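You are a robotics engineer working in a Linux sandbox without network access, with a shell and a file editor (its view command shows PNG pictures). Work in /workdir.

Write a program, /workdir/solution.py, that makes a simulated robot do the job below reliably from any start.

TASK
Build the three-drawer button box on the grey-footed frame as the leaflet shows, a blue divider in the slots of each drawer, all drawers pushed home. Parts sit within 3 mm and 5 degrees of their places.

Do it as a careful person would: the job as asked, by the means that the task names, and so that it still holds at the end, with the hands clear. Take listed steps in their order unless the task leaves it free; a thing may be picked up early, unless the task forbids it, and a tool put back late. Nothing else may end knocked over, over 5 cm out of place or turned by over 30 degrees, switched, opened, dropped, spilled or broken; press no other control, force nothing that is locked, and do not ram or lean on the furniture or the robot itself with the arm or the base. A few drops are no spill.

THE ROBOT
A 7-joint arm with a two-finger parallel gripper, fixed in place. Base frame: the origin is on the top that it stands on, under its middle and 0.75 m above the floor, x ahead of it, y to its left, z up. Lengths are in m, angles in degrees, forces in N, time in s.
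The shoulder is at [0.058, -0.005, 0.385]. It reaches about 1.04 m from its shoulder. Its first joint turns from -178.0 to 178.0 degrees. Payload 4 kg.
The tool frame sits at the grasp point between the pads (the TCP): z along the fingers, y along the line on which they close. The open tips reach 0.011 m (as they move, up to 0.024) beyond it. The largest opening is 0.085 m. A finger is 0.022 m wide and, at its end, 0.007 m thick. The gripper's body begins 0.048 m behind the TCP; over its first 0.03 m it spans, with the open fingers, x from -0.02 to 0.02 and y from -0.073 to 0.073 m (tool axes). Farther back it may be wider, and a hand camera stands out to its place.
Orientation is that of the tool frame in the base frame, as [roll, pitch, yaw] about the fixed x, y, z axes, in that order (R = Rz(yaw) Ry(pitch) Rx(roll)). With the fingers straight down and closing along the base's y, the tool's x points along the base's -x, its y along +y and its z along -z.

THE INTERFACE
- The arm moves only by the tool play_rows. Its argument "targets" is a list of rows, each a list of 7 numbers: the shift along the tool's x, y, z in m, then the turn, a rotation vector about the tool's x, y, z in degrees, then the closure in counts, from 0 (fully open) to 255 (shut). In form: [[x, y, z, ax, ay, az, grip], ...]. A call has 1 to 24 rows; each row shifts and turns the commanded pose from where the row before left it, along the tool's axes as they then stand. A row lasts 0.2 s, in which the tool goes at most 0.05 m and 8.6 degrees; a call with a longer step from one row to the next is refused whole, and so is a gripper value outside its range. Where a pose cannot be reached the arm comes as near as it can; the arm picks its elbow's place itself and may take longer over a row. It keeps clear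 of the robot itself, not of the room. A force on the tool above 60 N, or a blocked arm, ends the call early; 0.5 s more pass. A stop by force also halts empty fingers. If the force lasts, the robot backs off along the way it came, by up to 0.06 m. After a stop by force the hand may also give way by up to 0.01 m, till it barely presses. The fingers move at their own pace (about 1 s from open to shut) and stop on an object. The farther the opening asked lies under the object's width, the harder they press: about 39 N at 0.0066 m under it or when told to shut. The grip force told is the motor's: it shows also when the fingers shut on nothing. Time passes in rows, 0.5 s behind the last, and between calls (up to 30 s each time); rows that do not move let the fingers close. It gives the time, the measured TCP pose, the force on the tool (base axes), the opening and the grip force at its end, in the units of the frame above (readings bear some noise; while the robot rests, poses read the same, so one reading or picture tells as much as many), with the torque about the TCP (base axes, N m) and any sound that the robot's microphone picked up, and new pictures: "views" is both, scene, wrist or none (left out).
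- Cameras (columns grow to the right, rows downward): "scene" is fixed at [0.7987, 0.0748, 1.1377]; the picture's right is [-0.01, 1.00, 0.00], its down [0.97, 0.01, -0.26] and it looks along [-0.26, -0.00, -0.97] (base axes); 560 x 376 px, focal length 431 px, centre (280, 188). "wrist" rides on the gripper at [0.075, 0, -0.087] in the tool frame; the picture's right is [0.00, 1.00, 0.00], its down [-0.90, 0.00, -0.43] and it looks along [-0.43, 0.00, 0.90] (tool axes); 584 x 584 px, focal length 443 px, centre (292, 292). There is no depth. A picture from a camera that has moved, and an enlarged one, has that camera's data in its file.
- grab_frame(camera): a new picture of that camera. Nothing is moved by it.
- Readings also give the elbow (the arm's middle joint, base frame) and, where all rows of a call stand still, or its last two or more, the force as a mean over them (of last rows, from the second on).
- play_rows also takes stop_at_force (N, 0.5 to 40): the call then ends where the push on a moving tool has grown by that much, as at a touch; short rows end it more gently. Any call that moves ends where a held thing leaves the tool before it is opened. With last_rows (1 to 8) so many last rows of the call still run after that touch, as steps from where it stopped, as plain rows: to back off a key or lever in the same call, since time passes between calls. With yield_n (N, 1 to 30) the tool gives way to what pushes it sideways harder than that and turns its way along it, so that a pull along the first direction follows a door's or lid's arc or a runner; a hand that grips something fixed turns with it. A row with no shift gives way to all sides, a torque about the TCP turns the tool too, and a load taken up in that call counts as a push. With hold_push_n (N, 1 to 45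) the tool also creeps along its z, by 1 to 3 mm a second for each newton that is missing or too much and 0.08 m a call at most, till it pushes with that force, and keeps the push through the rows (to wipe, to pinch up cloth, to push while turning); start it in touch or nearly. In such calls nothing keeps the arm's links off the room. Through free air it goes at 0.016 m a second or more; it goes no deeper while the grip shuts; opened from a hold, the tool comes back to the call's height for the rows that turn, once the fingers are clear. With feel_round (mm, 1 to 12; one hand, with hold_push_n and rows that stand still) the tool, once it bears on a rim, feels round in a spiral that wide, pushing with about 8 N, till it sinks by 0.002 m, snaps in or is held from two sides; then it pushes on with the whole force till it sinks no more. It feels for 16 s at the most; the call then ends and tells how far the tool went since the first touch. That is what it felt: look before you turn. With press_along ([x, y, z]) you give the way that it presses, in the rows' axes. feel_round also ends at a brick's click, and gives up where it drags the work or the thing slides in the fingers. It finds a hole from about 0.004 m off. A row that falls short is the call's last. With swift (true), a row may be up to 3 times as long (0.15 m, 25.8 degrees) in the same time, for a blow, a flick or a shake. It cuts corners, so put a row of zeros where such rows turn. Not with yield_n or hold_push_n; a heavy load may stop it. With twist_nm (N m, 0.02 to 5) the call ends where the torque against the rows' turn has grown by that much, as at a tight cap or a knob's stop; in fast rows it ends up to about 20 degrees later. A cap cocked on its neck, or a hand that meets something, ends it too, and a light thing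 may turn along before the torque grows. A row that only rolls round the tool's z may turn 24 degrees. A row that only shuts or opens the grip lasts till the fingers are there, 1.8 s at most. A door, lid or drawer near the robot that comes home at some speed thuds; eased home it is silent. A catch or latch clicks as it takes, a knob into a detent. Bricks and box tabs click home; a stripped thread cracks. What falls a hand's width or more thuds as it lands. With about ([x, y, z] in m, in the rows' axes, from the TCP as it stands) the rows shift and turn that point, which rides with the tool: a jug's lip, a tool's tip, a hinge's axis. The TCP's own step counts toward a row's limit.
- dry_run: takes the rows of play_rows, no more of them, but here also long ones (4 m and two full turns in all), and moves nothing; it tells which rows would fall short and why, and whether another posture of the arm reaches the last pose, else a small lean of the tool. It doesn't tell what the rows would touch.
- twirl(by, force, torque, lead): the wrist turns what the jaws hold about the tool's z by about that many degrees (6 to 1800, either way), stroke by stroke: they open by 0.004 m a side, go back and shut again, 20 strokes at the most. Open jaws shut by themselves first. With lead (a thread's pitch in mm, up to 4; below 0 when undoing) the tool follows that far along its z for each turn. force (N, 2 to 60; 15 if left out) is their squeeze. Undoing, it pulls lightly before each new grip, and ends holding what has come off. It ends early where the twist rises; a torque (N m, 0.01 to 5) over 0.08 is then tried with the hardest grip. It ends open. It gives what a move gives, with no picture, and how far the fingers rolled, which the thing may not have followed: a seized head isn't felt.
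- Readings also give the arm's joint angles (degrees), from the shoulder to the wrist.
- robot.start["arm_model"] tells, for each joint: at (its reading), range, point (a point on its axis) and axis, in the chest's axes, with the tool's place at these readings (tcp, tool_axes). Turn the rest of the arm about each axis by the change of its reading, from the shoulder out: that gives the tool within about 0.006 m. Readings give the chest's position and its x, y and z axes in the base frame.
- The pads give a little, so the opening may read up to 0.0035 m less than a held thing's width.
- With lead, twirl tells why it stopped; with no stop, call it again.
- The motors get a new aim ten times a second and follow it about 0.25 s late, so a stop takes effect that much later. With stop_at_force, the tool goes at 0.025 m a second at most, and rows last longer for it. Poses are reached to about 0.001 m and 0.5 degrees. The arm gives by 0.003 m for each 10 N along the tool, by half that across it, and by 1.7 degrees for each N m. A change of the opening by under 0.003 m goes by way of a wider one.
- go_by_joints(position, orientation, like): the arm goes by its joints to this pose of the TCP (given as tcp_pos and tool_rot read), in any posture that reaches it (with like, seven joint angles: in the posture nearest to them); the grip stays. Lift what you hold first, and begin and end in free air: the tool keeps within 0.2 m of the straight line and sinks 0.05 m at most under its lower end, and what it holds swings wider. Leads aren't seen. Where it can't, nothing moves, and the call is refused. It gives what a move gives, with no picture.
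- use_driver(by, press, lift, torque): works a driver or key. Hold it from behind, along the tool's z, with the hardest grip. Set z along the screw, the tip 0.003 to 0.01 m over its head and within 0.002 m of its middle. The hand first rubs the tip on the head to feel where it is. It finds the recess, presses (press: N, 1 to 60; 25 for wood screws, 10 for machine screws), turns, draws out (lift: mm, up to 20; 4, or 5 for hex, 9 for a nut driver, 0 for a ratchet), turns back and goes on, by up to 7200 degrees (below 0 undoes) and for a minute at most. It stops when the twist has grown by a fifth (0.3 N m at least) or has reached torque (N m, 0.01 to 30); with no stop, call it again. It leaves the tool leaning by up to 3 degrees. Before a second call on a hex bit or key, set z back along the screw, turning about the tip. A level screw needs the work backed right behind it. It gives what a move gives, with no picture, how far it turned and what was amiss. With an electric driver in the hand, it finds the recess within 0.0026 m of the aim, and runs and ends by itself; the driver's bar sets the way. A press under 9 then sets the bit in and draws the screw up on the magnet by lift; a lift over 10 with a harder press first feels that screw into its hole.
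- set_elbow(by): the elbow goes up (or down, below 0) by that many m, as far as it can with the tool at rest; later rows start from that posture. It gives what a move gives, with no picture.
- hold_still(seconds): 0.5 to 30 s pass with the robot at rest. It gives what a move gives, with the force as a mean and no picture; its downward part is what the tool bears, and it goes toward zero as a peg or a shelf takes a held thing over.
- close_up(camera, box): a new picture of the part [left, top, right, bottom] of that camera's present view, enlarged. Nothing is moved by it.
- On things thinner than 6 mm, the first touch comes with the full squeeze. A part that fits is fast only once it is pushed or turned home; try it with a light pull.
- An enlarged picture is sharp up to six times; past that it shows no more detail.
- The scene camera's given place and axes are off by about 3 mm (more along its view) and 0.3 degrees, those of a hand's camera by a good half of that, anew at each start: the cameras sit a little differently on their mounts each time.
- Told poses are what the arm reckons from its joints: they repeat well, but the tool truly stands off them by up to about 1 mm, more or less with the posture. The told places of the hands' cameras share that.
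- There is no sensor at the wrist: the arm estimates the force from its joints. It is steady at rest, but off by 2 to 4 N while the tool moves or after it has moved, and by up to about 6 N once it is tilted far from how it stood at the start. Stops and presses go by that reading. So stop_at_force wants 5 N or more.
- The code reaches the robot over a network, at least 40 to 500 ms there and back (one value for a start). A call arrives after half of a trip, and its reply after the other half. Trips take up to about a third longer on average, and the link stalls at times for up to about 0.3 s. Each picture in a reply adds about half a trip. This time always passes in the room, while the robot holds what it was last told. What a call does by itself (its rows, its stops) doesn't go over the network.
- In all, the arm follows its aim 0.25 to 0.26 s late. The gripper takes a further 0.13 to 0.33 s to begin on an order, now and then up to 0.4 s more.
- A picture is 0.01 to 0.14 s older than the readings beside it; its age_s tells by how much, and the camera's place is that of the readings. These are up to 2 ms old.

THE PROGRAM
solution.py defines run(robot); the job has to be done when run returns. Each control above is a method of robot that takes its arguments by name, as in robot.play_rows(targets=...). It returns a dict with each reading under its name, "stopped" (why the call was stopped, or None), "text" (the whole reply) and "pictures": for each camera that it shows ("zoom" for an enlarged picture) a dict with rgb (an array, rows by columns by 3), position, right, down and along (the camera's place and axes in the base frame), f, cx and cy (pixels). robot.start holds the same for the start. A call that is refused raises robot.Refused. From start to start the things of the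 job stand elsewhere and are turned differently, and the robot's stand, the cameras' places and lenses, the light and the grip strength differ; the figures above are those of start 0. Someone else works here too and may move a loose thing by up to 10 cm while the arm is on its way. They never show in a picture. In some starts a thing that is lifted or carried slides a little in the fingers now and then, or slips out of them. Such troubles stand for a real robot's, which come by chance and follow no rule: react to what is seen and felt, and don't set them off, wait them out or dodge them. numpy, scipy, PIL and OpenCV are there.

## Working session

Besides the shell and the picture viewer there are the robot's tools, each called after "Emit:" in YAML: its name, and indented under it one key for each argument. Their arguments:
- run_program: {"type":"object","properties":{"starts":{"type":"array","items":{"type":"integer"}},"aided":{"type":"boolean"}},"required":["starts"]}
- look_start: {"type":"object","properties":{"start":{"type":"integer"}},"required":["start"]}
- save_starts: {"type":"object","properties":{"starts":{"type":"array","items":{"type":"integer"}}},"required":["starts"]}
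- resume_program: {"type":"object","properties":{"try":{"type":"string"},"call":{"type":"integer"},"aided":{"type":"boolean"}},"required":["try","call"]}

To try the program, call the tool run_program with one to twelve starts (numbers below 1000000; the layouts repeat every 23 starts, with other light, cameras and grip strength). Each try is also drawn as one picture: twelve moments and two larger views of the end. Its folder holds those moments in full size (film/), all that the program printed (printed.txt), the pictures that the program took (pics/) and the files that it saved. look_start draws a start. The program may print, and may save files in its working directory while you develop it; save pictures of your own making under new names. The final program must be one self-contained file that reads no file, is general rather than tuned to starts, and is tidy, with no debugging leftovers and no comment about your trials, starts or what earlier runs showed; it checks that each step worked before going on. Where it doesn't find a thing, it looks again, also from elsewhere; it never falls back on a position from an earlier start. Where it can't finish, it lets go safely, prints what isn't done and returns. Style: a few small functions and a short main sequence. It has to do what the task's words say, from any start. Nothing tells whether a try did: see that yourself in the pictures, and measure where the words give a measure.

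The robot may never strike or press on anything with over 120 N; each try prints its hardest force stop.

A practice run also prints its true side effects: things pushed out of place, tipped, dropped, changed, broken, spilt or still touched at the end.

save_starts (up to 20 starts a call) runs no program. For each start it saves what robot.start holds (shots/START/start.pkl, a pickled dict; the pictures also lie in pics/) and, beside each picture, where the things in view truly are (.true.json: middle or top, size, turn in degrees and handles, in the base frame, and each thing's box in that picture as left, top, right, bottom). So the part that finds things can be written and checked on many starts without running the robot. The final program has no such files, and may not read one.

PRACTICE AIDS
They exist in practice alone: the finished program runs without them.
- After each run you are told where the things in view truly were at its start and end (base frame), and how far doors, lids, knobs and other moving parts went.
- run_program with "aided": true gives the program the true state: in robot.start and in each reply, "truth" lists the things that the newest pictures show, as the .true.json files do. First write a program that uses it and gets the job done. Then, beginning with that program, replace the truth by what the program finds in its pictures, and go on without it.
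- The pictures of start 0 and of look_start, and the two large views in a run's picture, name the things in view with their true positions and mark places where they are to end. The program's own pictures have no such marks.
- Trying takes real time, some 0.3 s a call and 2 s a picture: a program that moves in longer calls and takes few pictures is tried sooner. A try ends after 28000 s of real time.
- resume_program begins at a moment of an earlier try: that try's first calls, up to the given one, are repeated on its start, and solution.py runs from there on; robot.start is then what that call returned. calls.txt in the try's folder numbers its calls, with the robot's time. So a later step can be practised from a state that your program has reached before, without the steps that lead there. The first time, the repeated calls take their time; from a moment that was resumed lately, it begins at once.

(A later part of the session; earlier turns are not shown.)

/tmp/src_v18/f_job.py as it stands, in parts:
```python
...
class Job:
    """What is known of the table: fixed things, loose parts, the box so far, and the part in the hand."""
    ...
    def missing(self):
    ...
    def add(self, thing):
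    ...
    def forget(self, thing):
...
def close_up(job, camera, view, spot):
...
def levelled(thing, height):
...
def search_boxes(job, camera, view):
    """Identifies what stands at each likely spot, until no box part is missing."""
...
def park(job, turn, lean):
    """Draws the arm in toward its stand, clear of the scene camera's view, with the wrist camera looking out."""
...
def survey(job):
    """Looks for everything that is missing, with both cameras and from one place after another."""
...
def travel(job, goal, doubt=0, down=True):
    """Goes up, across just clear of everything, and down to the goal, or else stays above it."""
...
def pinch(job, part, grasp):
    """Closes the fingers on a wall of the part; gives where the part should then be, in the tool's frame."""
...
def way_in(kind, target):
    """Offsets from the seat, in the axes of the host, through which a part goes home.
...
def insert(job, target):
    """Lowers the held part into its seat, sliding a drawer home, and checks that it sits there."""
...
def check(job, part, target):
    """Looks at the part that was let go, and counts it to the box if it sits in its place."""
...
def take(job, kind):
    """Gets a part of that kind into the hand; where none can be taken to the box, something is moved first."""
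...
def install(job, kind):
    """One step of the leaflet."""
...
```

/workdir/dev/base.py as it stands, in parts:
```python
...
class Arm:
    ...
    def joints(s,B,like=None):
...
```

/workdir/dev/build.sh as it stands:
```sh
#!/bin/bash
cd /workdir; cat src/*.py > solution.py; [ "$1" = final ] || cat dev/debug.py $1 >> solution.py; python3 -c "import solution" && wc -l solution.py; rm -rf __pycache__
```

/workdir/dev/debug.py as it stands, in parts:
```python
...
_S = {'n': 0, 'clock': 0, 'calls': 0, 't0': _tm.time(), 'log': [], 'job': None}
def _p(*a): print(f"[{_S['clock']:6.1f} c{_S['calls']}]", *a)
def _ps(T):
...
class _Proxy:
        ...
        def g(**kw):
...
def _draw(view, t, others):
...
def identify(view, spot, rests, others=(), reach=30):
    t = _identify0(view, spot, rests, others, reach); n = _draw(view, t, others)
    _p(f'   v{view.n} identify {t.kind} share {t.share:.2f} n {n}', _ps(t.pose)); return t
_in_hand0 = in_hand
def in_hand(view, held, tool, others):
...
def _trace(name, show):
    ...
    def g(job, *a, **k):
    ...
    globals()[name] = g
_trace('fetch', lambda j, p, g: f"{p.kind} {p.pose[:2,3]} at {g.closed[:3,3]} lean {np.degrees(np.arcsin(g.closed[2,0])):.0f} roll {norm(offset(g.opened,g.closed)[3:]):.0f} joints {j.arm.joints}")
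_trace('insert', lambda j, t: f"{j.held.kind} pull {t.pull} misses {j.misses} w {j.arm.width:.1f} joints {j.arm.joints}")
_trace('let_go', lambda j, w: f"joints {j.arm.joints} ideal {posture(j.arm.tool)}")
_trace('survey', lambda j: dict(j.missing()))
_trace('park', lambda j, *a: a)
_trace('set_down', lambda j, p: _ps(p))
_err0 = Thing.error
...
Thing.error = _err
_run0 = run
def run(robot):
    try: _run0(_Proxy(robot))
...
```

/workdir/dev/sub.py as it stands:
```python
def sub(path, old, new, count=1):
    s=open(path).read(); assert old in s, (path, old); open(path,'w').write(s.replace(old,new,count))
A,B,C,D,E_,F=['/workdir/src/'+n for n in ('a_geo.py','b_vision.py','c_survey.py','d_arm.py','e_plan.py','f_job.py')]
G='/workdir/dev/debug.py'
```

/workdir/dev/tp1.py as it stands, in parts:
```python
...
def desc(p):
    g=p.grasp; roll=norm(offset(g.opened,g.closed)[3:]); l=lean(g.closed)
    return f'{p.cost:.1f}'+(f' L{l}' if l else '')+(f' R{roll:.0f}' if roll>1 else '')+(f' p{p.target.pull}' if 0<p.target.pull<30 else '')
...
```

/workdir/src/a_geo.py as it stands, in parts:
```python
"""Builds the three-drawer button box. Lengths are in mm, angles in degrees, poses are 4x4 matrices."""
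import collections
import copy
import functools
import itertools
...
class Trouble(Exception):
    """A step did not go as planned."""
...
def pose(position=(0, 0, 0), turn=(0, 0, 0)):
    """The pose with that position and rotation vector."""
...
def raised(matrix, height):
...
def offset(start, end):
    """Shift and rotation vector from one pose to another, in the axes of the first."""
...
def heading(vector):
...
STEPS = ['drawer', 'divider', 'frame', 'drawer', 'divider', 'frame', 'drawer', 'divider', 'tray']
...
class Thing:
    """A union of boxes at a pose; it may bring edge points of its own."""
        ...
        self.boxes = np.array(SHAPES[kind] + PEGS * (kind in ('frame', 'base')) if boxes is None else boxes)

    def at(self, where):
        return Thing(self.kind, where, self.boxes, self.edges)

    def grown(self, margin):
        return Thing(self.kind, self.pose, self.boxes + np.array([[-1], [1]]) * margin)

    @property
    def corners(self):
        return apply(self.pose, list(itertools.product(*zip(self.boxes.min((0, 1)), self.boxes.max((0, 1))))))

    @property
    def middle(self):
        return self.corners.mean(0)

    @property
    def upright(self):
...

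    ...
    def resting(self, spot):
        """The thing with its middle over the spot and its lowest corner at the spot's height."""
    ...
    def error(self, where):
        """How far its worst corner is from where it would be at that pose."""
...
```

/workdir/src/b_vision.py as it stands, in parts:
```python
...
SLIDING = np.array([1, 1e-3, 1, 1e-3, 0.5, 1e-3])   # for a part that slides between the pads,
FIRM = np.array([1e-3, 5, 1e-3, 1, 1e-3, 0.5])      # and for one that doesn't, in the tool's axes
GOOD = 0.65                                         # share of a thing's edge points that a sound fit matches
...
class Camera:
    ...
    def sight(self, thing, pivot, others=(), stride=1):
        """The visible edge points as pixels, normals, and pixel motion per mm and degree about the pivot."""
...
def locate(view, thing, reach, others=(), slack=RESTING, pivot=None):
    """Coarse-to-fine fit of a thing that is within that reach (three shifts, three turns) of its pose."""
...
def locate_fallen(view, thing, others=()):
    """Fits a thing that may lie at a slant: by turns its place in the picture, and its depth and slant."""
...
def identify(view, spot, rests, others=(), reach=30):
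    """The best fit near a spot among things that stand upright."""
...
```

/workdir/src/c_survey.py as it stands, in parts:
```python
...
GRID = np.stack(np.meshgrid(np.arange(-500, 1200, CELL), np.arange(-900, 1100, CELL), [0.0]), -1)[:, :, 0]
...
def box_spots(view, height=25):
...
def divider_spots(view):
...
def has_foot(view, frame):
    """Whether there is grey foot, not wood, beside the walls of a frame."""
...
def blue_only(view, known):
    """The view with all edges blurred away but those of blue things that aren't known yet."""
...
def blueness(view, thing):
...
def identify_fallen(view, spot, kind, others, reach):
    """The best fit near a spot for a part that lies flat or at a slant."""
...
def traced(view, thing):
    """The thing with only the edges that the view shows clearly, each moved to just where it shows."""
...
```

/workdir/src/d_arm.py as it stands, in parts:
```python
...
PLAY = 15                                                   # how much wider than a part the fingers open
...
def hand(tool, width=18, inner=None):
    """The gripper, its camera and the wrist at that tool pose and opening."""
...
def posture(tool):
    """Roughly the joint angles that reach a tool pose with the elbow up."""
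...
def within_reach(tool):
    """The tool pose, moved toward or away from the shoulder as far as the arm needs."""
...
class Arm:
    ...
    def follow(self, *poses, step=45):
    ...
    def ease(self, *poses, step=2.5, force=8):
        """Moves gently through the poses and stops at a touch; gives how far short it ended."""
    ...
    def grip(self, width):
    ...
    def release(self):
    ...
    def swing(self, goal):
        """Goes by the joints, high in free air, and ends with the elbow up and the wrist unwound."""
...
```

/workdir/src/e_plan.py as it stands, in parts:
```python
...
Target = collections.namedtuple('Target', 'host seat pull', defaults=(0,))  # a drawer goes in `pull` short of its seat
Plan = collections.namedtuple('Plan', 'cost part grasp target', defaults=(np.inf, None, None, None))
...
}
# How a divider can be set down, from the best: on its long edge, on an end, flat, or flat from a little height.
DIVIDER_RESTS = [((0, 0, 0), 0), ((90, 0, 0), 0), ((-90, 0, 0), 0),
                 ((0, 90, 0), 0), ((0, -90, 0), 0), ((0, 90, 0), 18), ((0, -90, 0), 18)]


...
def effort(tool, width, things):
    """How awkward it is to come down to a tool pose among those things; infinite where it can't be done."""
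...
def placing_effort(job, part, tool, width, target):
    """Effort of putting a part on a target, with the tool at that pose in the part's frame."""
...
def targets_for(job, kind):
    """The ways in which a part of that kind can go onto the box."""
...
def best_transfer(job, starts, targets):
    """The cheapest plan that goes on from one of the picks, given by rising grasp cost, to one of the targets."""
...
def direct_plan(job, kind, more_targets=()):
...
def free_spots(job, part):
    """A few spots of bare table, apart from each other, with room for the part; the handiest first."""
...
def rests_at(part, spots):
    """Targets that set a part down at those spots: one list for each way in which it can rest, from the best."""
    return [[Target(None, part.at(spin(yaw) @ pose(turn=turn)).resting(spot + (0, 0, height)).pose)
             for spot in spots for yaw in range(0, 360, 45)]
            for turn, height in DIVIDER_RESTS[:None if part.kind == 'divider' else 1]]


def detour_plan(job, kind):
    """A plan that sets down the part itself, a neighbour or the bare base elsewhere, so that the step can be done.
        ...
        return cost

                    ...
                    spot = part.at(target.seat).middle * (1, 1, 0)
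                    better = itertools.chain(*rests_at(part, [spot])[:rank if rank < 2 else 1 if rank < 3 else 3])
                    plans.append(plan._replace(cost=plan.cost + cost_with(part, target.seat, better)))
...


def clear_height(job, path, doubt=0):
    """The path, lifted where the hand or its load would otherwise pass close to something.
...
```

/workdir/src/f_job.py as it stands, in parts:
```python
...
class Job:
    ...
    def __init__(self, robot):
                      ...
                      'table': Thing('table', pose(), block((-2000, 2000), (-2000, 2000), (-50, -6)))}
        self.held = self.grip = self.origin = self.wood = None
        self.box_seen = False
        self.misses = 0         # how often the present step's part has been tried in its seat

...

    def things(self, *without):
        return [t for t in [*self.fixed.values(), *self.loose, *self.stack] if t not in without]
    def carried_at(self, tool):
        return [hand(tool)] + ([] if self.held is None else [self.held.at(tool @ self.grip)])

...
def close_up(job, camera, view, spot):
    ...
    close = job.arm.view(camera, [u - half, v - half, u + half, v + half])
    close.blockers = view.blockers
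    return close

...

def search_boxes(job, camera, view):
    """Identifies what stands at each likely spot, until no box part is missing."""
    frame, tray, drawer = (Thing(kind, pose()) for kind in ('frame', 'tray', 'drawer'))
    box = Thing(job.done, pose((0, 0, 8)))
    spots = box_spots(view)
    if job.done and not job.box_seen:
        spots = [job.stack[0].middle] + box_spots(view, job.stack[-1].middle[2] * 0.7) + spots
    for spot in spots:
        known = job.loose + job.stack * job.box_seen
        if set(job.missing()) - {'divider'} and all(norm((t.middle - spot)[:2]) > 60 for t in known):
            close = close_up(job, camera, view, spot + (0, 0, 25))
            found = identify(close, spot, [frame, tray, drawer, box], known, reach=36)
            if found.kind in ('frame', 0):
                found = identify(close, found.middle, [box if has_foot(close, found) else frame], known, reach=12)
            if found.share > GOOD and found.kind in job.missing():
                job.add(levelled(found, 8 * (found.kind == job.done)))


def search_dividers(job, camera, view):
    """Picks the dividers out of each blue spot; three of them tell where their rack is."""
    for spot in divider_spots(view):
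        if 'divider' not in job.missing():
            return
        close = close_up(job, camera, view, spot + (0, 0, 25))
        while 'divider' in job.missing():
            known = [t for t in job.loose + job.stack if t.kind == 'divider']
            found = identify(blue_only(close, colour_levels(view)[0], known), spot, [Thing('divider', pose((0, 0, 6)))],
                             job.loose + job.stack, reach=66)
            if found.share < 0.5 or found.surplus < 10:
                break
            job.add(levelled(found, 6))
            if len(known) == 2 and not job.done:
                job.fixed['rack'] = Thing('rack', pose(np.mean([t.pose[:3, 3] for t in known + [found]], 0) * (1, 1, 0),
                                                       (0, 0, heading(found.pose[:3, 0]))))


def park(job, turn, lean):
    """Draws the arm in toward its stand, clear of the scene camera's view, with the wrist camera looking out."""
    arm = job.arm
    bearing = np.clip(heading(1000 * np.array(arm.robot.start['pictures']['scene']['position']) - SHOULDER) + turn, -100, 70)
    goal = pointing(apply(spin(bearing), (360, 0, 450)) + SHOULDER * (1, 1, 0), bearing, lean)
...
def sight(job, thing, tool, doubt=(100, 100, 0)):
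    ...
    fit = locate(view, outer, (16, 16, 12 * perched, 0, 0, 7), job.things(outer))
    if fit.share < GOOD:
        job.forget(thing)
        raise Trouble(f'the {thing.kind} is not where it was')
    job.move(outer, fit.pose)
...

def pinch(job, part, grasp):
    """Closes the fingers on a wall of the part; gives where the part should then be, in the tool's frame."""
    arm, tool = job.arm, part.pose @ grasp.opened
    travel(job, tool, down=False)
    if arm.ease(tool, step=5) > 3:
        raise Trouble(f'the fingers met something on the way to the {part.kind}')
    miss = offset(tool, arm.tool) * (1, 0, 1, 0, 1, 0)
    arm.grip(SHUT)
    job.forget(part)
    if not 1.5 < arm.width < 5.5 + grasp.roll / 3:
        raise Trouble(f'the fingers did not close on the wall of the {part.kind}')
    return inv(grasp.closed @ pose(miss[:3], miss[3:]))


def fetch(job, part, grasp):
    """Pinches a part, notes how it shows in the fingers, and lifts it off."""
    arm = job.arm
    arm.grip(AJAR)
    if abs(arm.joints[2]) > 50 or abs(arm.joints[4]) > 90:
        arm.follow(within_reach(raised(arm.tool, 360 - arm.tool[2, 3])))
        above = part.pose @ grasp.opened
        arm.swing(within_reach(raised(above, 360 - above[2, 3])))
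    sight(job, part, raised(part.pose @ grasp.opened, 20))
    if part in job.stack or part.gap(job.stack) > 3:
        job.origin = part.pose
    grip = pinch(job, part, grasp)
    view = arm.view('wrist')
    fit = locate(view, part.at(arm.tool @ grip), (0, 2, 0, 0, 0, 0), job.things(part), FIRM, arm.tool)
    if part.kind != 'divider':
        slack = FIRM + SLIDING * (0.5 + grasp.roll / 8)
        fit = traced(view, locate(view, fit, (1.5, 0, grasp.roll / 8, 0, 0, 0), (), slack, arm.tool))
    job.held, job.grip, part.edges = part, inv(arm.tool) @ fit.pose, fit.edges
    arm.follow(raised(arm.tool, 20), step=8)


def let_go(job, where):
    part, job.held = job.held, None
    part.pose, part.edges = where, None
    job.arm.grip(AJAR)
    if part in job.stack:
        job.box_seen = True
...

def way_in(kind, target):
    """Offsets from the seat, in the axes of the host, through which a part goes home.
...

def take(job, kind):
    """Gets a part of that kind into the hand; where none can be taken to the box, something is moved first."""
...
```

```bash
cd /workdir && cp -r src /tmp/src_mid && python3 - <<'EOF'
exec(open('dev/sub.py').read())
sub(F,"""        self.held = self.grip = self.origin = self.wood = None
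        self.box_seen = False
""","""        self.held = self.grip = self.plan = self.dropped = self.wood = None
        self.rests = []         # where the held part is set down if it doesn't go onto the box
        self.box_seen = False
""")
sub(F,"return [hand(tool)] + ([]","return [hand(tool, max(18, self.arm.width))] + ([]")
sub(F,"    close.blockers = view.blockers\n","    close.blockers, close.levels = view.blockers, view.levels\n")
s=open(F).read()
a=s.index("def search_boxes"); b=s.index("def park(")
s=s[:a]+'''def search_boxes(job, camera, view):
    """Identifies what stands at each likely spot, until no box part is missing."""
    frame, tray, drawer = (Thing(kind, pose()) for kind in ('frame', 'tray', 'drawer'))
    box = Thing(job.done, pose((0, 0, 8)))
    spots = box_spots(view)
    if job.done and not job.box_seen:
        spots = [job.stack[0].middle] + box_spots(view, job.stack[-1].middle[2] * 0.7) + spots
    for spot in spots:
        if set(job.missing()) - {'divider'} and all(norm((t.middle - spot)[:2]) > 60 for t in job.known):
            close = close_up(job, camera, view, spot + (0, 0, 25))
            found = identify(close, spot, [frame, tray, drawer, box], job.known, reach=36)
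            if found.kind in ('frame', 0):
                found = identify(close, found.middle, [box if has_foot(close, found) else frame], job.known, reach=12)
            if found.share > GOOD and found.kind in job.missing():
                job.add(levelled(found, 8 * (found.kind == job.done)))


def search_dividers(job, camera, view):
    """Picks the dividers out of each blue spot; the three standing ones tell where their rack is."""
    for spot in divider_spots(view):
        if 'divider' not in job.missing():
            return
        close = close_up(job, camera, view, spot + (0, 0, 25))
        while 'divider' in job.missing():
            dividers = [t for t in job.known if t.kind == 'divider']
            blue = blue_only(close, dividers)
            found = identify(blue, spot, [Thing('divider', pose((0, 0, 6)))], job.known, reach=66)
            rest = levelled(found, 6)
            if 'rack' in job.fixed:
                fallen = identify_fallen(blue, spot, 'divider', job.known, reach=66)
                if fallen.surplus > found.surplus + 10:
                    found = rest = fallen
            if found.share < 0.5 or found.surplus < 10:
                break
            job.add(rest)
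            if len(dividers) == 2 and 'rack' not in job.fixed and not job.done:
                middle = np.mean([t.middle for t in dividers + [rest]], 0) * (1, 1, 0)
                job.fixed['rack'] = Thing('rack', pose(middle, (0, 0, heading(rest.pose[:3, 0]))))


def search_dropped(job, camera, view):
    """Looks for a box part at a slant, below where it left the hand."""
    if job.dropped is not None and job.dropped.kind in set(job.missing()) - {'divider'}:
        spot = job.dropped.middle * (1, 1, 0)
        found = identify_fallen(close_up(job, camera, view, spot + (0, 0, 25)), spot, job.dropped.kind, job.known, 66)
        if found.share > GOOD and found.surplus > 40:
            job.add(found)


'''+s[b:]
open(F,'w').write(s)
sub(F,'''    def things(self, *without):''','''    @property
    def known(self):
        return self.loose + self.stack * self.box_seen

    def things(self, *without):''')
sub(F,"""            search_boxes(job, camera, view)
            search_dividers(job, camera, view)
""","""            for search in (search_boxes, search_dropped, search_dividers):
                search(job, camera, view)
""")
sub(F,"""    if fit.share < GOOD:
        job.forget(thing)
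""","""    if thing in job.loose and (fit.share < 0.85 or not thing.upright):
        fallen = settled(view, locate_fallen(view, fit, job.things(thing)))
        fit = fallen if fallen.share > fit.share + 0.1 or not thing.upright else fit
    if fit.share < GOOD:
        job.forget(thing)
""")
s=open(F).read()
a=s.index("def pinch("); b=s.index("def way_in(")
s=s[:a]+'''def pinch(job, part, grasp):
    """Closes the fingers on a part; gives where the part should then be, in the tool's frame."""
    arm, tool = job.arm, part.pose @ grasp.opened
    travel(job, tool, down=False)
    arm.grip(grasp.width + PLAY)
    if arm.ease(tool, step=5) > 3:
        raise Trouble(f'the fingers met something on the way to the {part.kind}')
    miss = offset(tool, arm.tool) * (1, 0, 1, 0, 1, 0)
    arm.grip(0)
    job.forget(part)
    if not 0.9 * grasp.width - 1.2 < arm.width < grasp.width + 2.5 + grasp.roll / 3:
        raise Trouble(f'the fingers did not close on the {part.kind} as they should')
    return inv(grasp.closed @ pose(miss[:3], miss[3:]))


def unwind(job, tool):
    """Takes the twist out of the arm, if it has grown, on the way to high above a tool pose."""
    arm = job.arm
    if abs(arm.joints[2]) > 50 or abs(arm.joints[4]) > 90:
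        arm.follow(within_reach(raised(arm.tool, 360 - arm.tool[2, 3])))
        arm.swing(within_reach(raised(tool, 360 - tool[2, 3])))


def fetch(job, plan):
    """Pinches the plan's part, notes how it shows in the fingers, and lifts it off."""
    arm, part, grasp, believed = job.arm, plan.part, plan.grasp, plan.part.pose
    unwind(job, part.pose @ grasp.opened)
    sight(job, part, raised(part.pose @ grasp.opened, 20))
    if part.error(believed) > 35 or effort(part.pose @ grasp.opened, grasp.width, job.things(part)) == np.inf:
        raise Trouble(f'the {part.kind} lies otherwise than it seemed')
    fit = part.at(pinch(job, part, grasp))
    fit.pose = arm.tool @ fit.pose
    if part.kind != 'divider':
        view, slack = arm.view('wrist'), FIRM + SLIDING * (0.5 + grasp.roll / 8)
        fit = locate(view, fit, (0, 2, 0, 0, 0, 0), job.things(part), FIRM, arm.tool)
        fit = traced(view, locate(view, fit, (1.5, 0, grasp.roll / 8, 0, 0, 0), (), slack, arm.tool))
    job.held, job.plan, job.grip, part.edges = part, plan, inv(arm.tool) @ fit.pose, fit.edges
    job.rests = [plan.target] * (plan.target.host is None)
    if part.kind != 'divider' and part.upright and part.corners[:, 2].min() < 5:
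        job.rests.append(Target(None, part.pose))
        job.wood[norm((GRID - part.middle)[..., :2], axis=2) < 90] = 1
    arm.follow(raised(arm.tool, 20), step=8)


def let_go(job, where):
    part, job.held = job.held, None
    part.pose, part.edges = where, None
    job.arm.release()
    if part in job.stack:
        job.box_seen = True
    else:
        job.loose.append(part)


def resting_place(job):
    """Where the held part can be set down: as planned, where it came from, on a bare spot, or straight below."""
    part, below = job.held, job.held.at(job.arm.tool @ job.grip)
    start = [Plan(0, part, job.plan.grasp._replace(closed=inv(job.grip)))]
    for targets in [[rest] for rest in job.rests] + rests_at(part, free_spots(job, part)):
        plan = best_transfer(job, start, targets)
        if plan.part is not None:
            return plan.target.seat
    return below.resting(below.middle * (1, 1, 0)).pose


def set_down(job):
    """Lowers the held part until it bears, allowing that it may hang low in the fingers, and lets go."""
    place = resting_place(job)
    travel(job, raised(place, 45) @ inv(job.grip), (0, 0, 45), down=False)
    job.arm.ease(raised(place, -1) @ inv(job.grip), step=4, force=10)
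    let_go(job, place)


'''+s[b:]
a=s.index("def take(")
s=s[:a]+'''def install(job):
    """Puts the held part onto the box, in the handiest way that its grip allows."""
    part, width = job.held, job.plan.grasp.width
    target = min(targets_for(job, part.kind), key=lambda t: placing_effort(job, part, inv(job.grip), width, t))
    insert(job, target)
    let_go(job, part.pose)
    check(job, part, target)


def attempt(job, kind):
    """One go at a step of the leaflet: its part is put in, or something is moved to make that possible."""
    if job.missing():
        survey(job)
    if not job.box_seen:
        raise Trouble('the grey-footed frame is not to be seen')
    if job.held is None:
        plan = direct_plan(job, kind)
        plan = detour_plan(job, kind) if plan.part is None else plan
        if plan.part is None:
            raise Trouble(f'no way to take a {kind} to the box')
        fetch(job, plan)
    if job.plan.target.host is None:
        set_down(job)
    else:
        install(job)


def recover(job, put_back):
    """Gets the hand clear, and sets a held part down if asked to."""
    arm = job.arm
    if job.held is not None and arm.width < 1:
        job.dropped, job.held = job.held.at(arm.tool @ job.grip), None
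    if job.held is None:
        arm.release()
    arm.follow(clear_height(job, [arm.tool])[0], step=10)
    if put_back and job.held is not None:
        set_down(job)


def do_step(job, kind):
    """Tries until the step is done; a part that has slid, or missed its seat three times, is gripped anew."""
    done, trouble = job.done, None
    for _ in range(14):
        try:
            if trouble:
                recover(job, put_back=isinstance(trouble, Slid) or job.misses % 3 == 0 < job.misses)
            trouble = attempt(job, kind)
        except Trouble as error:
            print(f'Step {done + 1}: {error}')
            trouble = error
        if job.done > done:
            return True
    return False


def run(robot):
    job = Job(robot)
    if not all(do_step(job, kind) for kind in STEPS):
        print('Not done:', ', '.join(STEPS[job.done:]))
    with contextlib.suppress(Trouble):
        recover(job, put_back=True)
    with contextlib.suppress(Trouble):
        job.arm.follow(within_reach(raised(job.arm.tool, 100)))
'''
open(F,'w').write(s)
sub(A,"import collections\n","import collections\nimport contextlib\n")
sub(E_,"""# How a divider can be set down, from the best: on its long edge, on an end, flat, or flat from a little height.
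DIVIDER_RESTS = [((0, 0, 0), 0), ((90, 0, 0), 0), ((-90, 0, 0), 0),
                 ((0, 90, 0), 0), ((0, -90, 0), 0), ((0, 90, 0), 18), ((0, -90, 0), 18)]
""","""# How a part can be set down, from the best, as turns and a height. All but the first are for dividers:
# on an end, flat, or flat from just above the table.
RESTS = [([(0, 0, 0)], 0), ([(90, 0, 0), (-90, 0, 0)], 0), ([(0, 90, 0), (0, -90, 0)], 0), ([(0, 90, 0), (0, -90, 0)], 18)]
""")
sub(E_,"""             for spot in spots for yaw in range(0, 360, 45)]
            for turn, height in DIVIDER_RESTS[:None""","""             for spot in spots for turn in turns for yaw in range(0, 360, 45)]
            for turns, height in RESTS[:None""")
sub(E_,"[:rank if rank < 2 else 1 if rank < 3 else 3]","[:min(rank, 2)]")
sub(G,"""_trace('fetch', lambda j, p, g: f"{p.kind} {p.pose[:2,3]} at {g.closed[:3,3]} lean {np.degrees(np.arcsin(g.closed[2,0])):.0f} roll {norm(offset(g.opened,g.closed)[3:]):.0f} joints {j.arm.joints}")""",
"""_trace('fetch', lambda j, p: f"{p.part.kind} {_ps(p.part.pose)} at {p.grasp.closed[:3,3]} down {(p.part.pose @ p.grasp.opened)[:3,2]} roll {p.grasp.roll} w {p.grasp.width} cost {p.cost:.1f} joints {j.arm.joints}" + (f' DETOUR to {_ps(p.target.seat)}' if p.target.host is None else ''))""")
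sub(G,"_trace('set_down', lambda j, p: _ps(p))","""_trace('set_down', lambda j: f'w {j.arm.width:.1f}')
_trace('recover', lambda j, put_back: f'put_back {put_back} w {j.arm.width:.1f}')
_settled0 = settled
def settled(view, thing):
    t = _settled0(view, thing); n = _draw(view, t, ())
    _p(f'   v{view.n} fallen {t.kind} share {t.share:.2f} surplus {t.surplus:.0f} blue {blueness(view, t):.2f} mid {t.middle} low {t.corners[:,2].min():.1f} up {np.round(t.pose[2,:3],2).tolist()}'); return t""")
sub(G,"""share {t.share:.2f} n {n}', _ps(t.pose)); return t
_in_hand0""","""share {t.share:.2f} surplus {t.surplus:.0f} blue {blueness(view, t):.2f} n {n}', _ps(t.pose)); return t
_in_hand0""")
sub(G,"""f"joints {j.arm.joints} ideal {posture(j.arm.tool)}")""","""f"{_ps(w)} joints {j.arm.joints} ideal {posture(j.arm.tool)}")""")
EOF
dev/build.sh; sed -i "s/roll=norm(offset(g.opened,g.closed)\[3:\]);/roll=g.roll;/" dev/tp1.py; time python3 dev/tp1.py $(seq 0 22)
```

```text
1363 solution.py
{'frame': 530, 'base': 530, 'tray': 664, 'drawer': 368, 'divider': 3724} 1.153944969177246
0 dra 2.1 | div 2.7 | fra 1.1 | dra 2.1 | div 2.7 | fra 2.8 L15 | dra 3.1 | div 2.7 | tra 1.6 3.2s
1 dra 2.1 | div 2.7 | fra 1.1 | dra 2.1 | div 3.1 | fra 2.1 L-15 | [move drawer 4.8 L30 to [ 515. -116.]] dra 2.1 | div 9.5 R10 | tra 3.5 L-15 11.7s
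2 dra 2.1 | div 2.7 | fra 1.1 | dra 2.7 | div 2.7 | fra 2.3 | dra 6.3 L-30 | div 2.7 | tra 1.6 5.4s
3 dra 2.1 | div 12.7 R10 | fra 1.1 | dra 2.1 | div 17.9 R20 | fra 2.5 | dra 2.1 | div 23.0 R28 | tra 1.6 5.4s
4 dra 3.5 | div 2.7 | fra 1.2 | dra 3.5 | div 2.7 | fra 3.5 L-30 | [move drawer 5.4 L15 to [533.6  53.6]] dra 3.5 | div 5.1 L-15 | tra 2.0 18.3s
5 dra 2.1 | div 2.7 | fra 2.2 L-15 | dra 2.5 | div 2.7 | fra 3.1 L-30 | [move drawer 4.8 L30 to [483. 236.]] dra 2.1 | div 5.0 L15 | tra 1.6 13.7s
6 dra 2.1 | div 2.7 | fra 1.1 | dra 2.1 | div 2.7 | fra 3.1 L-30 | dra 6.9 L30 | div 5.0 L-15 | tra 1.6 5.3s
7 dra 4.0 p15 | div 2.7 | fra 1.1 | dra 2.8 | div 2.7 | fra 1.1 | dra 6.4 L-30 | div 3.9 | tra 2.6 L-15 4.8s
8 dra 4.7 p4 | div 3.8 L-15 | fra 1.1 | dra 2.1 | div 3.8 L-15 | fra 1.5 | dra 4.1 | div 9.5 L-30 | tra 3.6 L30 7.6s
9 dra 2.7 | div 3.1 | fra 1.6 | dra 3.0 | div 5.8 L-15 | fra 1.8 | dra 11.5 R10 | div 11.2 L-15 R10 | tra 2.4 5.5s
10 dra 2.3 | div 2.7 | fra 1.1 | dra 2.3 | div 2.7 | fra 3.1 L-30 | [move drawer 2.8 to [533.6 149.6]] dra 2.1 | div 5.0 L15 | tra 2.0 33.5s
11 dra 3.4 | div 3.8 L-15 | fra 1.1 | dra 2.1 | div 3.9 L-15 | fra 3.4 L15 | dra 3.1 | div 5.0 L-15 | tra 14.2 L45 R10 6.7s
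12 dra 2.1 | div 2.7 | fra 1.1 | dra 2.1 | div 2.8 | fra 3.1 L-30 | [move drawer 4.9 L15 to [261.6 421.6]] dra 2.1 | div 4.8 L-15 | tra 1.6 17.2s
13 [move frame 6.3 L-30 to [ 348. -260.]] dra 3.4 | div 2.7 | fra 1.1 | dra 3.1 | div 2.7 | fra 1.1 | dra 10.0 L30 | div 5.0 L-15 | tra 3.9 L-30 73.4s
14 dra 2.6 | div 2.7 | fra 1.1 | dra 2.4 | div 2.8 | fra 3.1 L-30 | dra 10.5 R10 | div 4.8 L-15 | tra 1.6 4.7s
15 dra 2.6 | div 3.4 | fra 1.1 | dra 2.6 | div 3.2 | fra 1.1 | [move drawer 6.7 L30 to [515. 108.]] dra 2.1 | div 5.0 L-15 | tra 1.9 12.0s
16 dra 2.5 | div 3.8 L-15 | fra 1.1 | dra 2.3 | div 3.8 L-15 | fra 1.1 | dra 3.7 | div 9.5 L-30 | tra 5.2 L45 5.5s
17 dra 4.7 p4 | div 3.8 L-15 | fra 1.1 | dra 3.6 | div 3.8 L-15 | fra 3.1 L30 | dra 4.8 | div 9.5 L-30 | tra 5.6 L30 11.5s
18 dra 2.3 | div 2.7 | fra 1.1 | dra 2.1 | div 2.8 | fra 3.4 L-15 | dra 7.9 L-45 | div 4.8 L-15 | tra 1.6 5.7s
19 dra 13.9 L-30 | div 3.8 L-15 | fra 1.1 | [move drawer 6.6 to [515. 108.]] dra 5.9 L-30 | div 3.8 L-15 | fra 1.1 | [move drawer 7.8 L15 to [515. 108.]] dra 5.6 L-30 | div 5.1 L-15 | tra 2.5 57.4s
20 dra 2.1 | div 2.7 | fra 1.1 | dra 2.1 | div 2.8 | fra 4.7 L15 | dra 7.0 L-45 | div 4.8 L-15 | tra 1.6 3.4s
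21 dra 4.7 p4 | div 3.8 L-15 | fra 1.4 | dra 2.1 | div 3.8 L-15 | fra 2.1 L15 | dra 2.1 | div 9.5 L-30 | tra 7.4 L45 7.1s
22 dra 2.1 | div 2.7 | fra 1.1 | dra 2.1 | div 2.8 | fra 3.1 L-15 | dra 13.1 L-30 R10 | div 4.8 L-15 | tra 2.6 L-15 3.9s
real	5m40.639s
user	5m42.848s
sys	0m0.735s
```

```bash
cd /workdir && python3 - <<'EOF'
exec(open('dev/sub.py').read())
sub(G,"_run0 = run\n","""_attempt0 = attempt
def attempt(job, kind):
    _S['job'] = job
    if job.held is None and job.stack:
        st = {k: v for k, v in vars(job).items() if k not in ('arm', 'plan', 'rests')}
        def raw(t): return (t.kind, t.pose, t.boxes)
        st.update(loose=[raw(t) for t in job.loose], stack=[raw(t) for t in job.stack], fixed={k: raw(t) for k, t in job.fixed.items()}, dropped=job.dropped and raw(job.dropped))
        _pk.dump((st, job.arm.mount, job.arm.closure, job.arm.lens, job.arm.robot.start['pictures']['scene']), open(f"state{_S['calls']}.pkl", 'wb'))
    _p('attempt', job.done, kind)
    return _attempt0(job, kind)
_run0 = run
""")
EOF
dev/build.sh; grep -n "v4[5-9]\|v5[01]\|Step" runs/018_start5/printed.txt | head -40; grep -n "v4[7-9]\|v5[01]\|Step" runs/018_start13/printed.txt | head -30; ls runs/018_start5 | head -5; du -sh runs; df -h /workdir | tail -1
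```

```text
1373 solution.py
82:Step 4: stopped in row 17: the held thing left the tool; the commanded pose is now the measured one
103:[ 247.3 c119]    v45 sight divider share 1.00 n 157 d [-0.8 -6.4 -0.8] [-0.03, -0.04, -0.01] [633.9 349.6   5.2] yaw 44.99 tilt 0.04,-0.03
105:[ 254.7 c123]    v46 fetch divider share 0.99 n 109 d [-0.  0. -0.] [-0.1, 0.0, 0.07] [633.4 350.6   5.3] yaw 45.23 tilt -0.10,0.47
108:Step 5: stopped in row 9: the held thing left the tool; the commanded pose is now the measured one
110:[ 265.0 c130]    v48 identify divider share 0.56 n 217 [660.8 377.4   6.5] yaw 46.16 tilt 0.06,0.01
111:[ 266.7 c132]    v50 identify divider share 0.42 n 157 [660.6 385.2   6. ] yaw -138.85 tilt -0.02,0.01
112:[ 266.7 c133]    v51 identify divider share 0.29 n 218 [143.7 248.4   5.9] yaw 46.97 tilt 0.00,-0.01
253:Step 8: no way to take a divider to the box
312:Step 8: no way to take a divider to the box
370:Step 8: no way to take a divider to the box
429:Step 8: no way to take a divider to the box
488:Step 8: no way to take a divider to the box
547:Step 8: no way to take a divider to the box
555:[1007.4 c693]    v450 identify divider share 0.32 n 216 [143.3 249.2   5.9] yaw 46.52 tilt 0.00,-0.01
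558:[1013.8 c697]    v452 find_leaflet leaflet share 0.97 n 94 d [9.2 6.9 3.3] [0.0, -0.43, 0.78] [362.7 329.3  -0.6] yaw 35.89 tilt -0.02,-28.64
559:[1013.8 c698]    v453 identify divider share 0.26 n 217 [653.4 383.5   6.1] yaw 47.22 tilt 0.01,0.01
560:[1013.8 c699]    v454 identify divider share 0.33 n 212 [141.4 250.6   5.9] yaw 46.88 tilt -0.01,-0.01
562:[1021.2 c702]    v456 find_leaflet leaflet share 0.97 n 94 d [9.2 6.9 3.3] [0.0, -0.43, 0.78] [362.7 329.3  -0.6] yaw 35.89 tilt -0.02,-28.64
563:[1021.2 c703]    v457 identify divider share 0.27 n 217 [652.6 384.3   6.1] yaw -132.78 tilt 0.00,-0.01
564:[1021.2 c704]    v458 identify divider share 0.28 n 205 [139. 252.   6.] yaw -132.39 tilt 0.00,0.00
565:[1023.7 c706]    v460 identify divider share 0.41 n 218 [626.3 328.8   6.1] yaw 47.34 tilt 0.01,-0.01
566:[1023.7 c707]    v461 identify divider share 0.22 n 76 [286.9 270.9   6. ] yaw -45.17 tilt 0.00,0.00
568:[1028.7 c709]    v462 find_leaflet leaflet share 0.97 n 94 d [9.2 6.9 3.3] [0.0, -0.43, 0.78] [362.7 329.3  -0.6] yaw 35.89 tilt -0.02,-28.64
569:[1028.7 c710]    v463 identify divider share 0.26 n 217 [653.2 383.8   6.1] yaw -132.78 tilt -0.00,-0.01
570:[1028.7 c711]    v464 identify divider share 0.28 n 209 [141.1 250.7   6. ] yaw -132.91 tilt 0.03,0.01
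571:[1031.2 c713]    v466 identify divider share 0.00 n 170 [608.6 217.5   6. ] yaw -45.55 tilt 0.00,0.00
573:[1037.2 c715]    v467 find_leaflet leaflet share 0.97 n 94 d [9.2 6.9 3.3] [0.0, -0.43, 0.78] [362.7 329.3  -0.6] yaw 35.89 tilt -0.01,-28.64
574:[1037.2 c716]    v468 identify divider share 0.27 n 217 [653.  383.9   6.1] yaw 47.22 tilt 0.01,0.01
575:[1037.2 c717]    v469 identify divider share 0.30 n 208 [139.8 251.4   6. ] yaw -132.38 tilt 0.01,0.00
576:[1039.8 c719]    v471 identify divider share 0.45 n 64 [102.8 293.    6. ] yaw -132.61 tilt -0.00,-0.00
578:[1043.9 c722]    v473 identify divider share 0.37 n 219 [116.9 286.3   6. ] yaw 42.54 tilt -0.05,0.00
579:[1045.6 c724]    v475 identify divider share 0.26 n 217 [652.7 384.2   6.1] yaw 47.23 tilt 0.00,0.01
580:[1045.6 c725]    v476 identify divider share 0.31 n 212 [142.3 250.1   5.9] yaw 46.61 tilt 0.01,-0.01
582:[1051.2 c727]    v477 find_leaflet leaflet share 0.97 n 94 d [9.2 6.9 3.3] [0.0, -0.43, 0.78] [362.7 329.3  -0.6] yaw 35.89 tilt -0.02,-28.64
583:[1051.2 c728]    v478 identify divider share 0.27 n 217 [653.2 383.8   6.1] yaw 47.23 tilt 0.00,0.01
584:[1051.2 c729]    v479 identify divider share 0.32 n 216 [143.2 249.2   5.9] yaw 46.63 tilt -0.01,-0.01
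587:[1057.9 c733]    v481 find_leaflet leaflet share 0.97 n 94 d [9.2 6.9 3.3] [0.0, -0.43, 0.78] [362.7 329.3  -0.6] yaw 35.89 tilt -0.02,-28.65
588:[1057.9 c734]    v482 identify divider share 0.28 n 217 [652.6 384.3   6.1] yaw 47.23 tilt 0.00,0.01
589:[1057.9 c735]    v483 identify divider share 0.29 n 205 [139.1 251.9   6. ] yaw -132.45 tilt 0.01,0.00
591:[1065.2 c738]    v485 find_leaflet leaflet share 0.97 n 94 d [9.2 6.9 3.3] [0.0, -0.43, 0.78] [362.8 329.3  -0.6] yaw 35.89 tilt -0.02,-28.65
33:Step 1: the drawer has moved in the fingers
45:Step 1: stopped in row 7: the held thing left the tool; the commanded pose is now the measured one
83:Step 3: the frame is not where it was
120:[ 344.9 c149]    v47 sight divider share 0.99 n 156 d [-0.4 -2.9 -0.2] [-0.04, 0.12, 0.13] [634.3 349.5   5.8] yaw -134.95 tilt -0.12,-0.04
122:[ 351.8 c153]    v48 fetch divider share 0.83 n 159 d [-0. -0. -0.] [0.15, 0.0, 0.03] [634.3 349.5   5.7] yaw -135.13 tilt -0.25,-0.04
125:Step 5: stopped in row 7: the held thing left the tool; the commanded pose is now the measured one
127:[ 361.3 c160]    v50 identify divider share 0.62 n 219 [610.8 317.4   6. ] yaw 44.50 tilt -0.74,-0.02
129:[ 371.1 c164]    v51 sight divider share 0.64 n 143 d [  3.3  -1.4 -16.3] [0.0, -0.03, -0.15] [614.1 318.8 -10.3] yaw 44.35 tilt 0.03,0.00
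130:Step 5: the divider is not where it was
174:Step 5: the divider did not go home
225:Step 8: the divider is not where it was
282:Step 8: no way to take a divider to the box
341:Step 8: no way to take a divider to the box
400:Step 8: no way to take a divider to the box
459:Step 8: no way to take a divider to the box
518:Step 8: no way to take a divider to the box
577:Step 8: no way to take a divider to the box
598:[1129.1 c755]    v470 find_leaflet leaflet share 1.00 n 222 d [-6.6 -0.8  0.8] [0.48, 0.9, -1.53] [349.3 289.4   1.1] yaw 43.23 tilt -0.03,-28.23
599:[1129.1 c756]    v471 identify divider share 0.41 n 217 [620.4 302.2   6. ] yaw -135.95 tilt 0.00,0.01
600:[1129.1 c757]    v472 identify divider share 0.32 n 217 [ 21.4 234.1   6. ] yaw 90.30 tilt -0.01,0.00
601:[1131.5 c759]    v474 identify divider share 0.00 n 108 [582.1 191.3   6. ] yaw 135.55 tilt 0.00,0.00
603:[1137.4 c761]    v475 find_leaflet leaflet share 1.00 n 223 d [-6.6 -0.8  0.8] [0.48, 0.91, -1.52] [349.3 289.4   1.1] yaw 43.23 tilt -0.03,-28.23
604:[1137.4 c762]    v476 identify divider share 0.40 n 217 [620.2 302.4   6. ] yaw -135.93 tilt 0.01,0.01
605:[1137.4 c763]    v477 identify divider share 0.51 n 217 [ 24. 234.   6.] yaw 88.93 tilt -0.01,0.01
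606:[1139.8 c765]    v479 identify divider share 0.51 n 63 [ 88.8 237.9   6. ] yaw -127.96 tilt -0.01,-0.00
608:[1143.8 c768]    v481 identify divider share 0.55 n 219 [109.7 224.7   5.9] yaw -131.20 tilt 0.04,0.00
609:[1145.3 c770]    v483 identify divider share 0.39 n 217 [620.1 302.4   6. ] yaw 44.01 tilt -0.01,-0.01
610:[1145.3 c771]    v484 identify divider share 0.37 n 217 [ 23.9 233.3   6. ] yaw -90.31 tilt 0.01,-0.01
612:[1150.6 c773]    v485 find_leaflet leaflet share 1.00 n 223 d [-6.6 -0.8  0.8] [0.48, 0.9, -1.52] [349.3 289.4   1.1] yaw 43.23 tilt -0.03,-28.23
613:[1150.6 c774]    v486 identify divider share 0.38 n 217 [620.4 302.2   6. ] yaw 44.00 tilt -0.00,-0.01
calls.txt
film
film.png
log.pkl
pics
3.5G	runs
/dev/vda        252G  5.2G   76G   7% /
```

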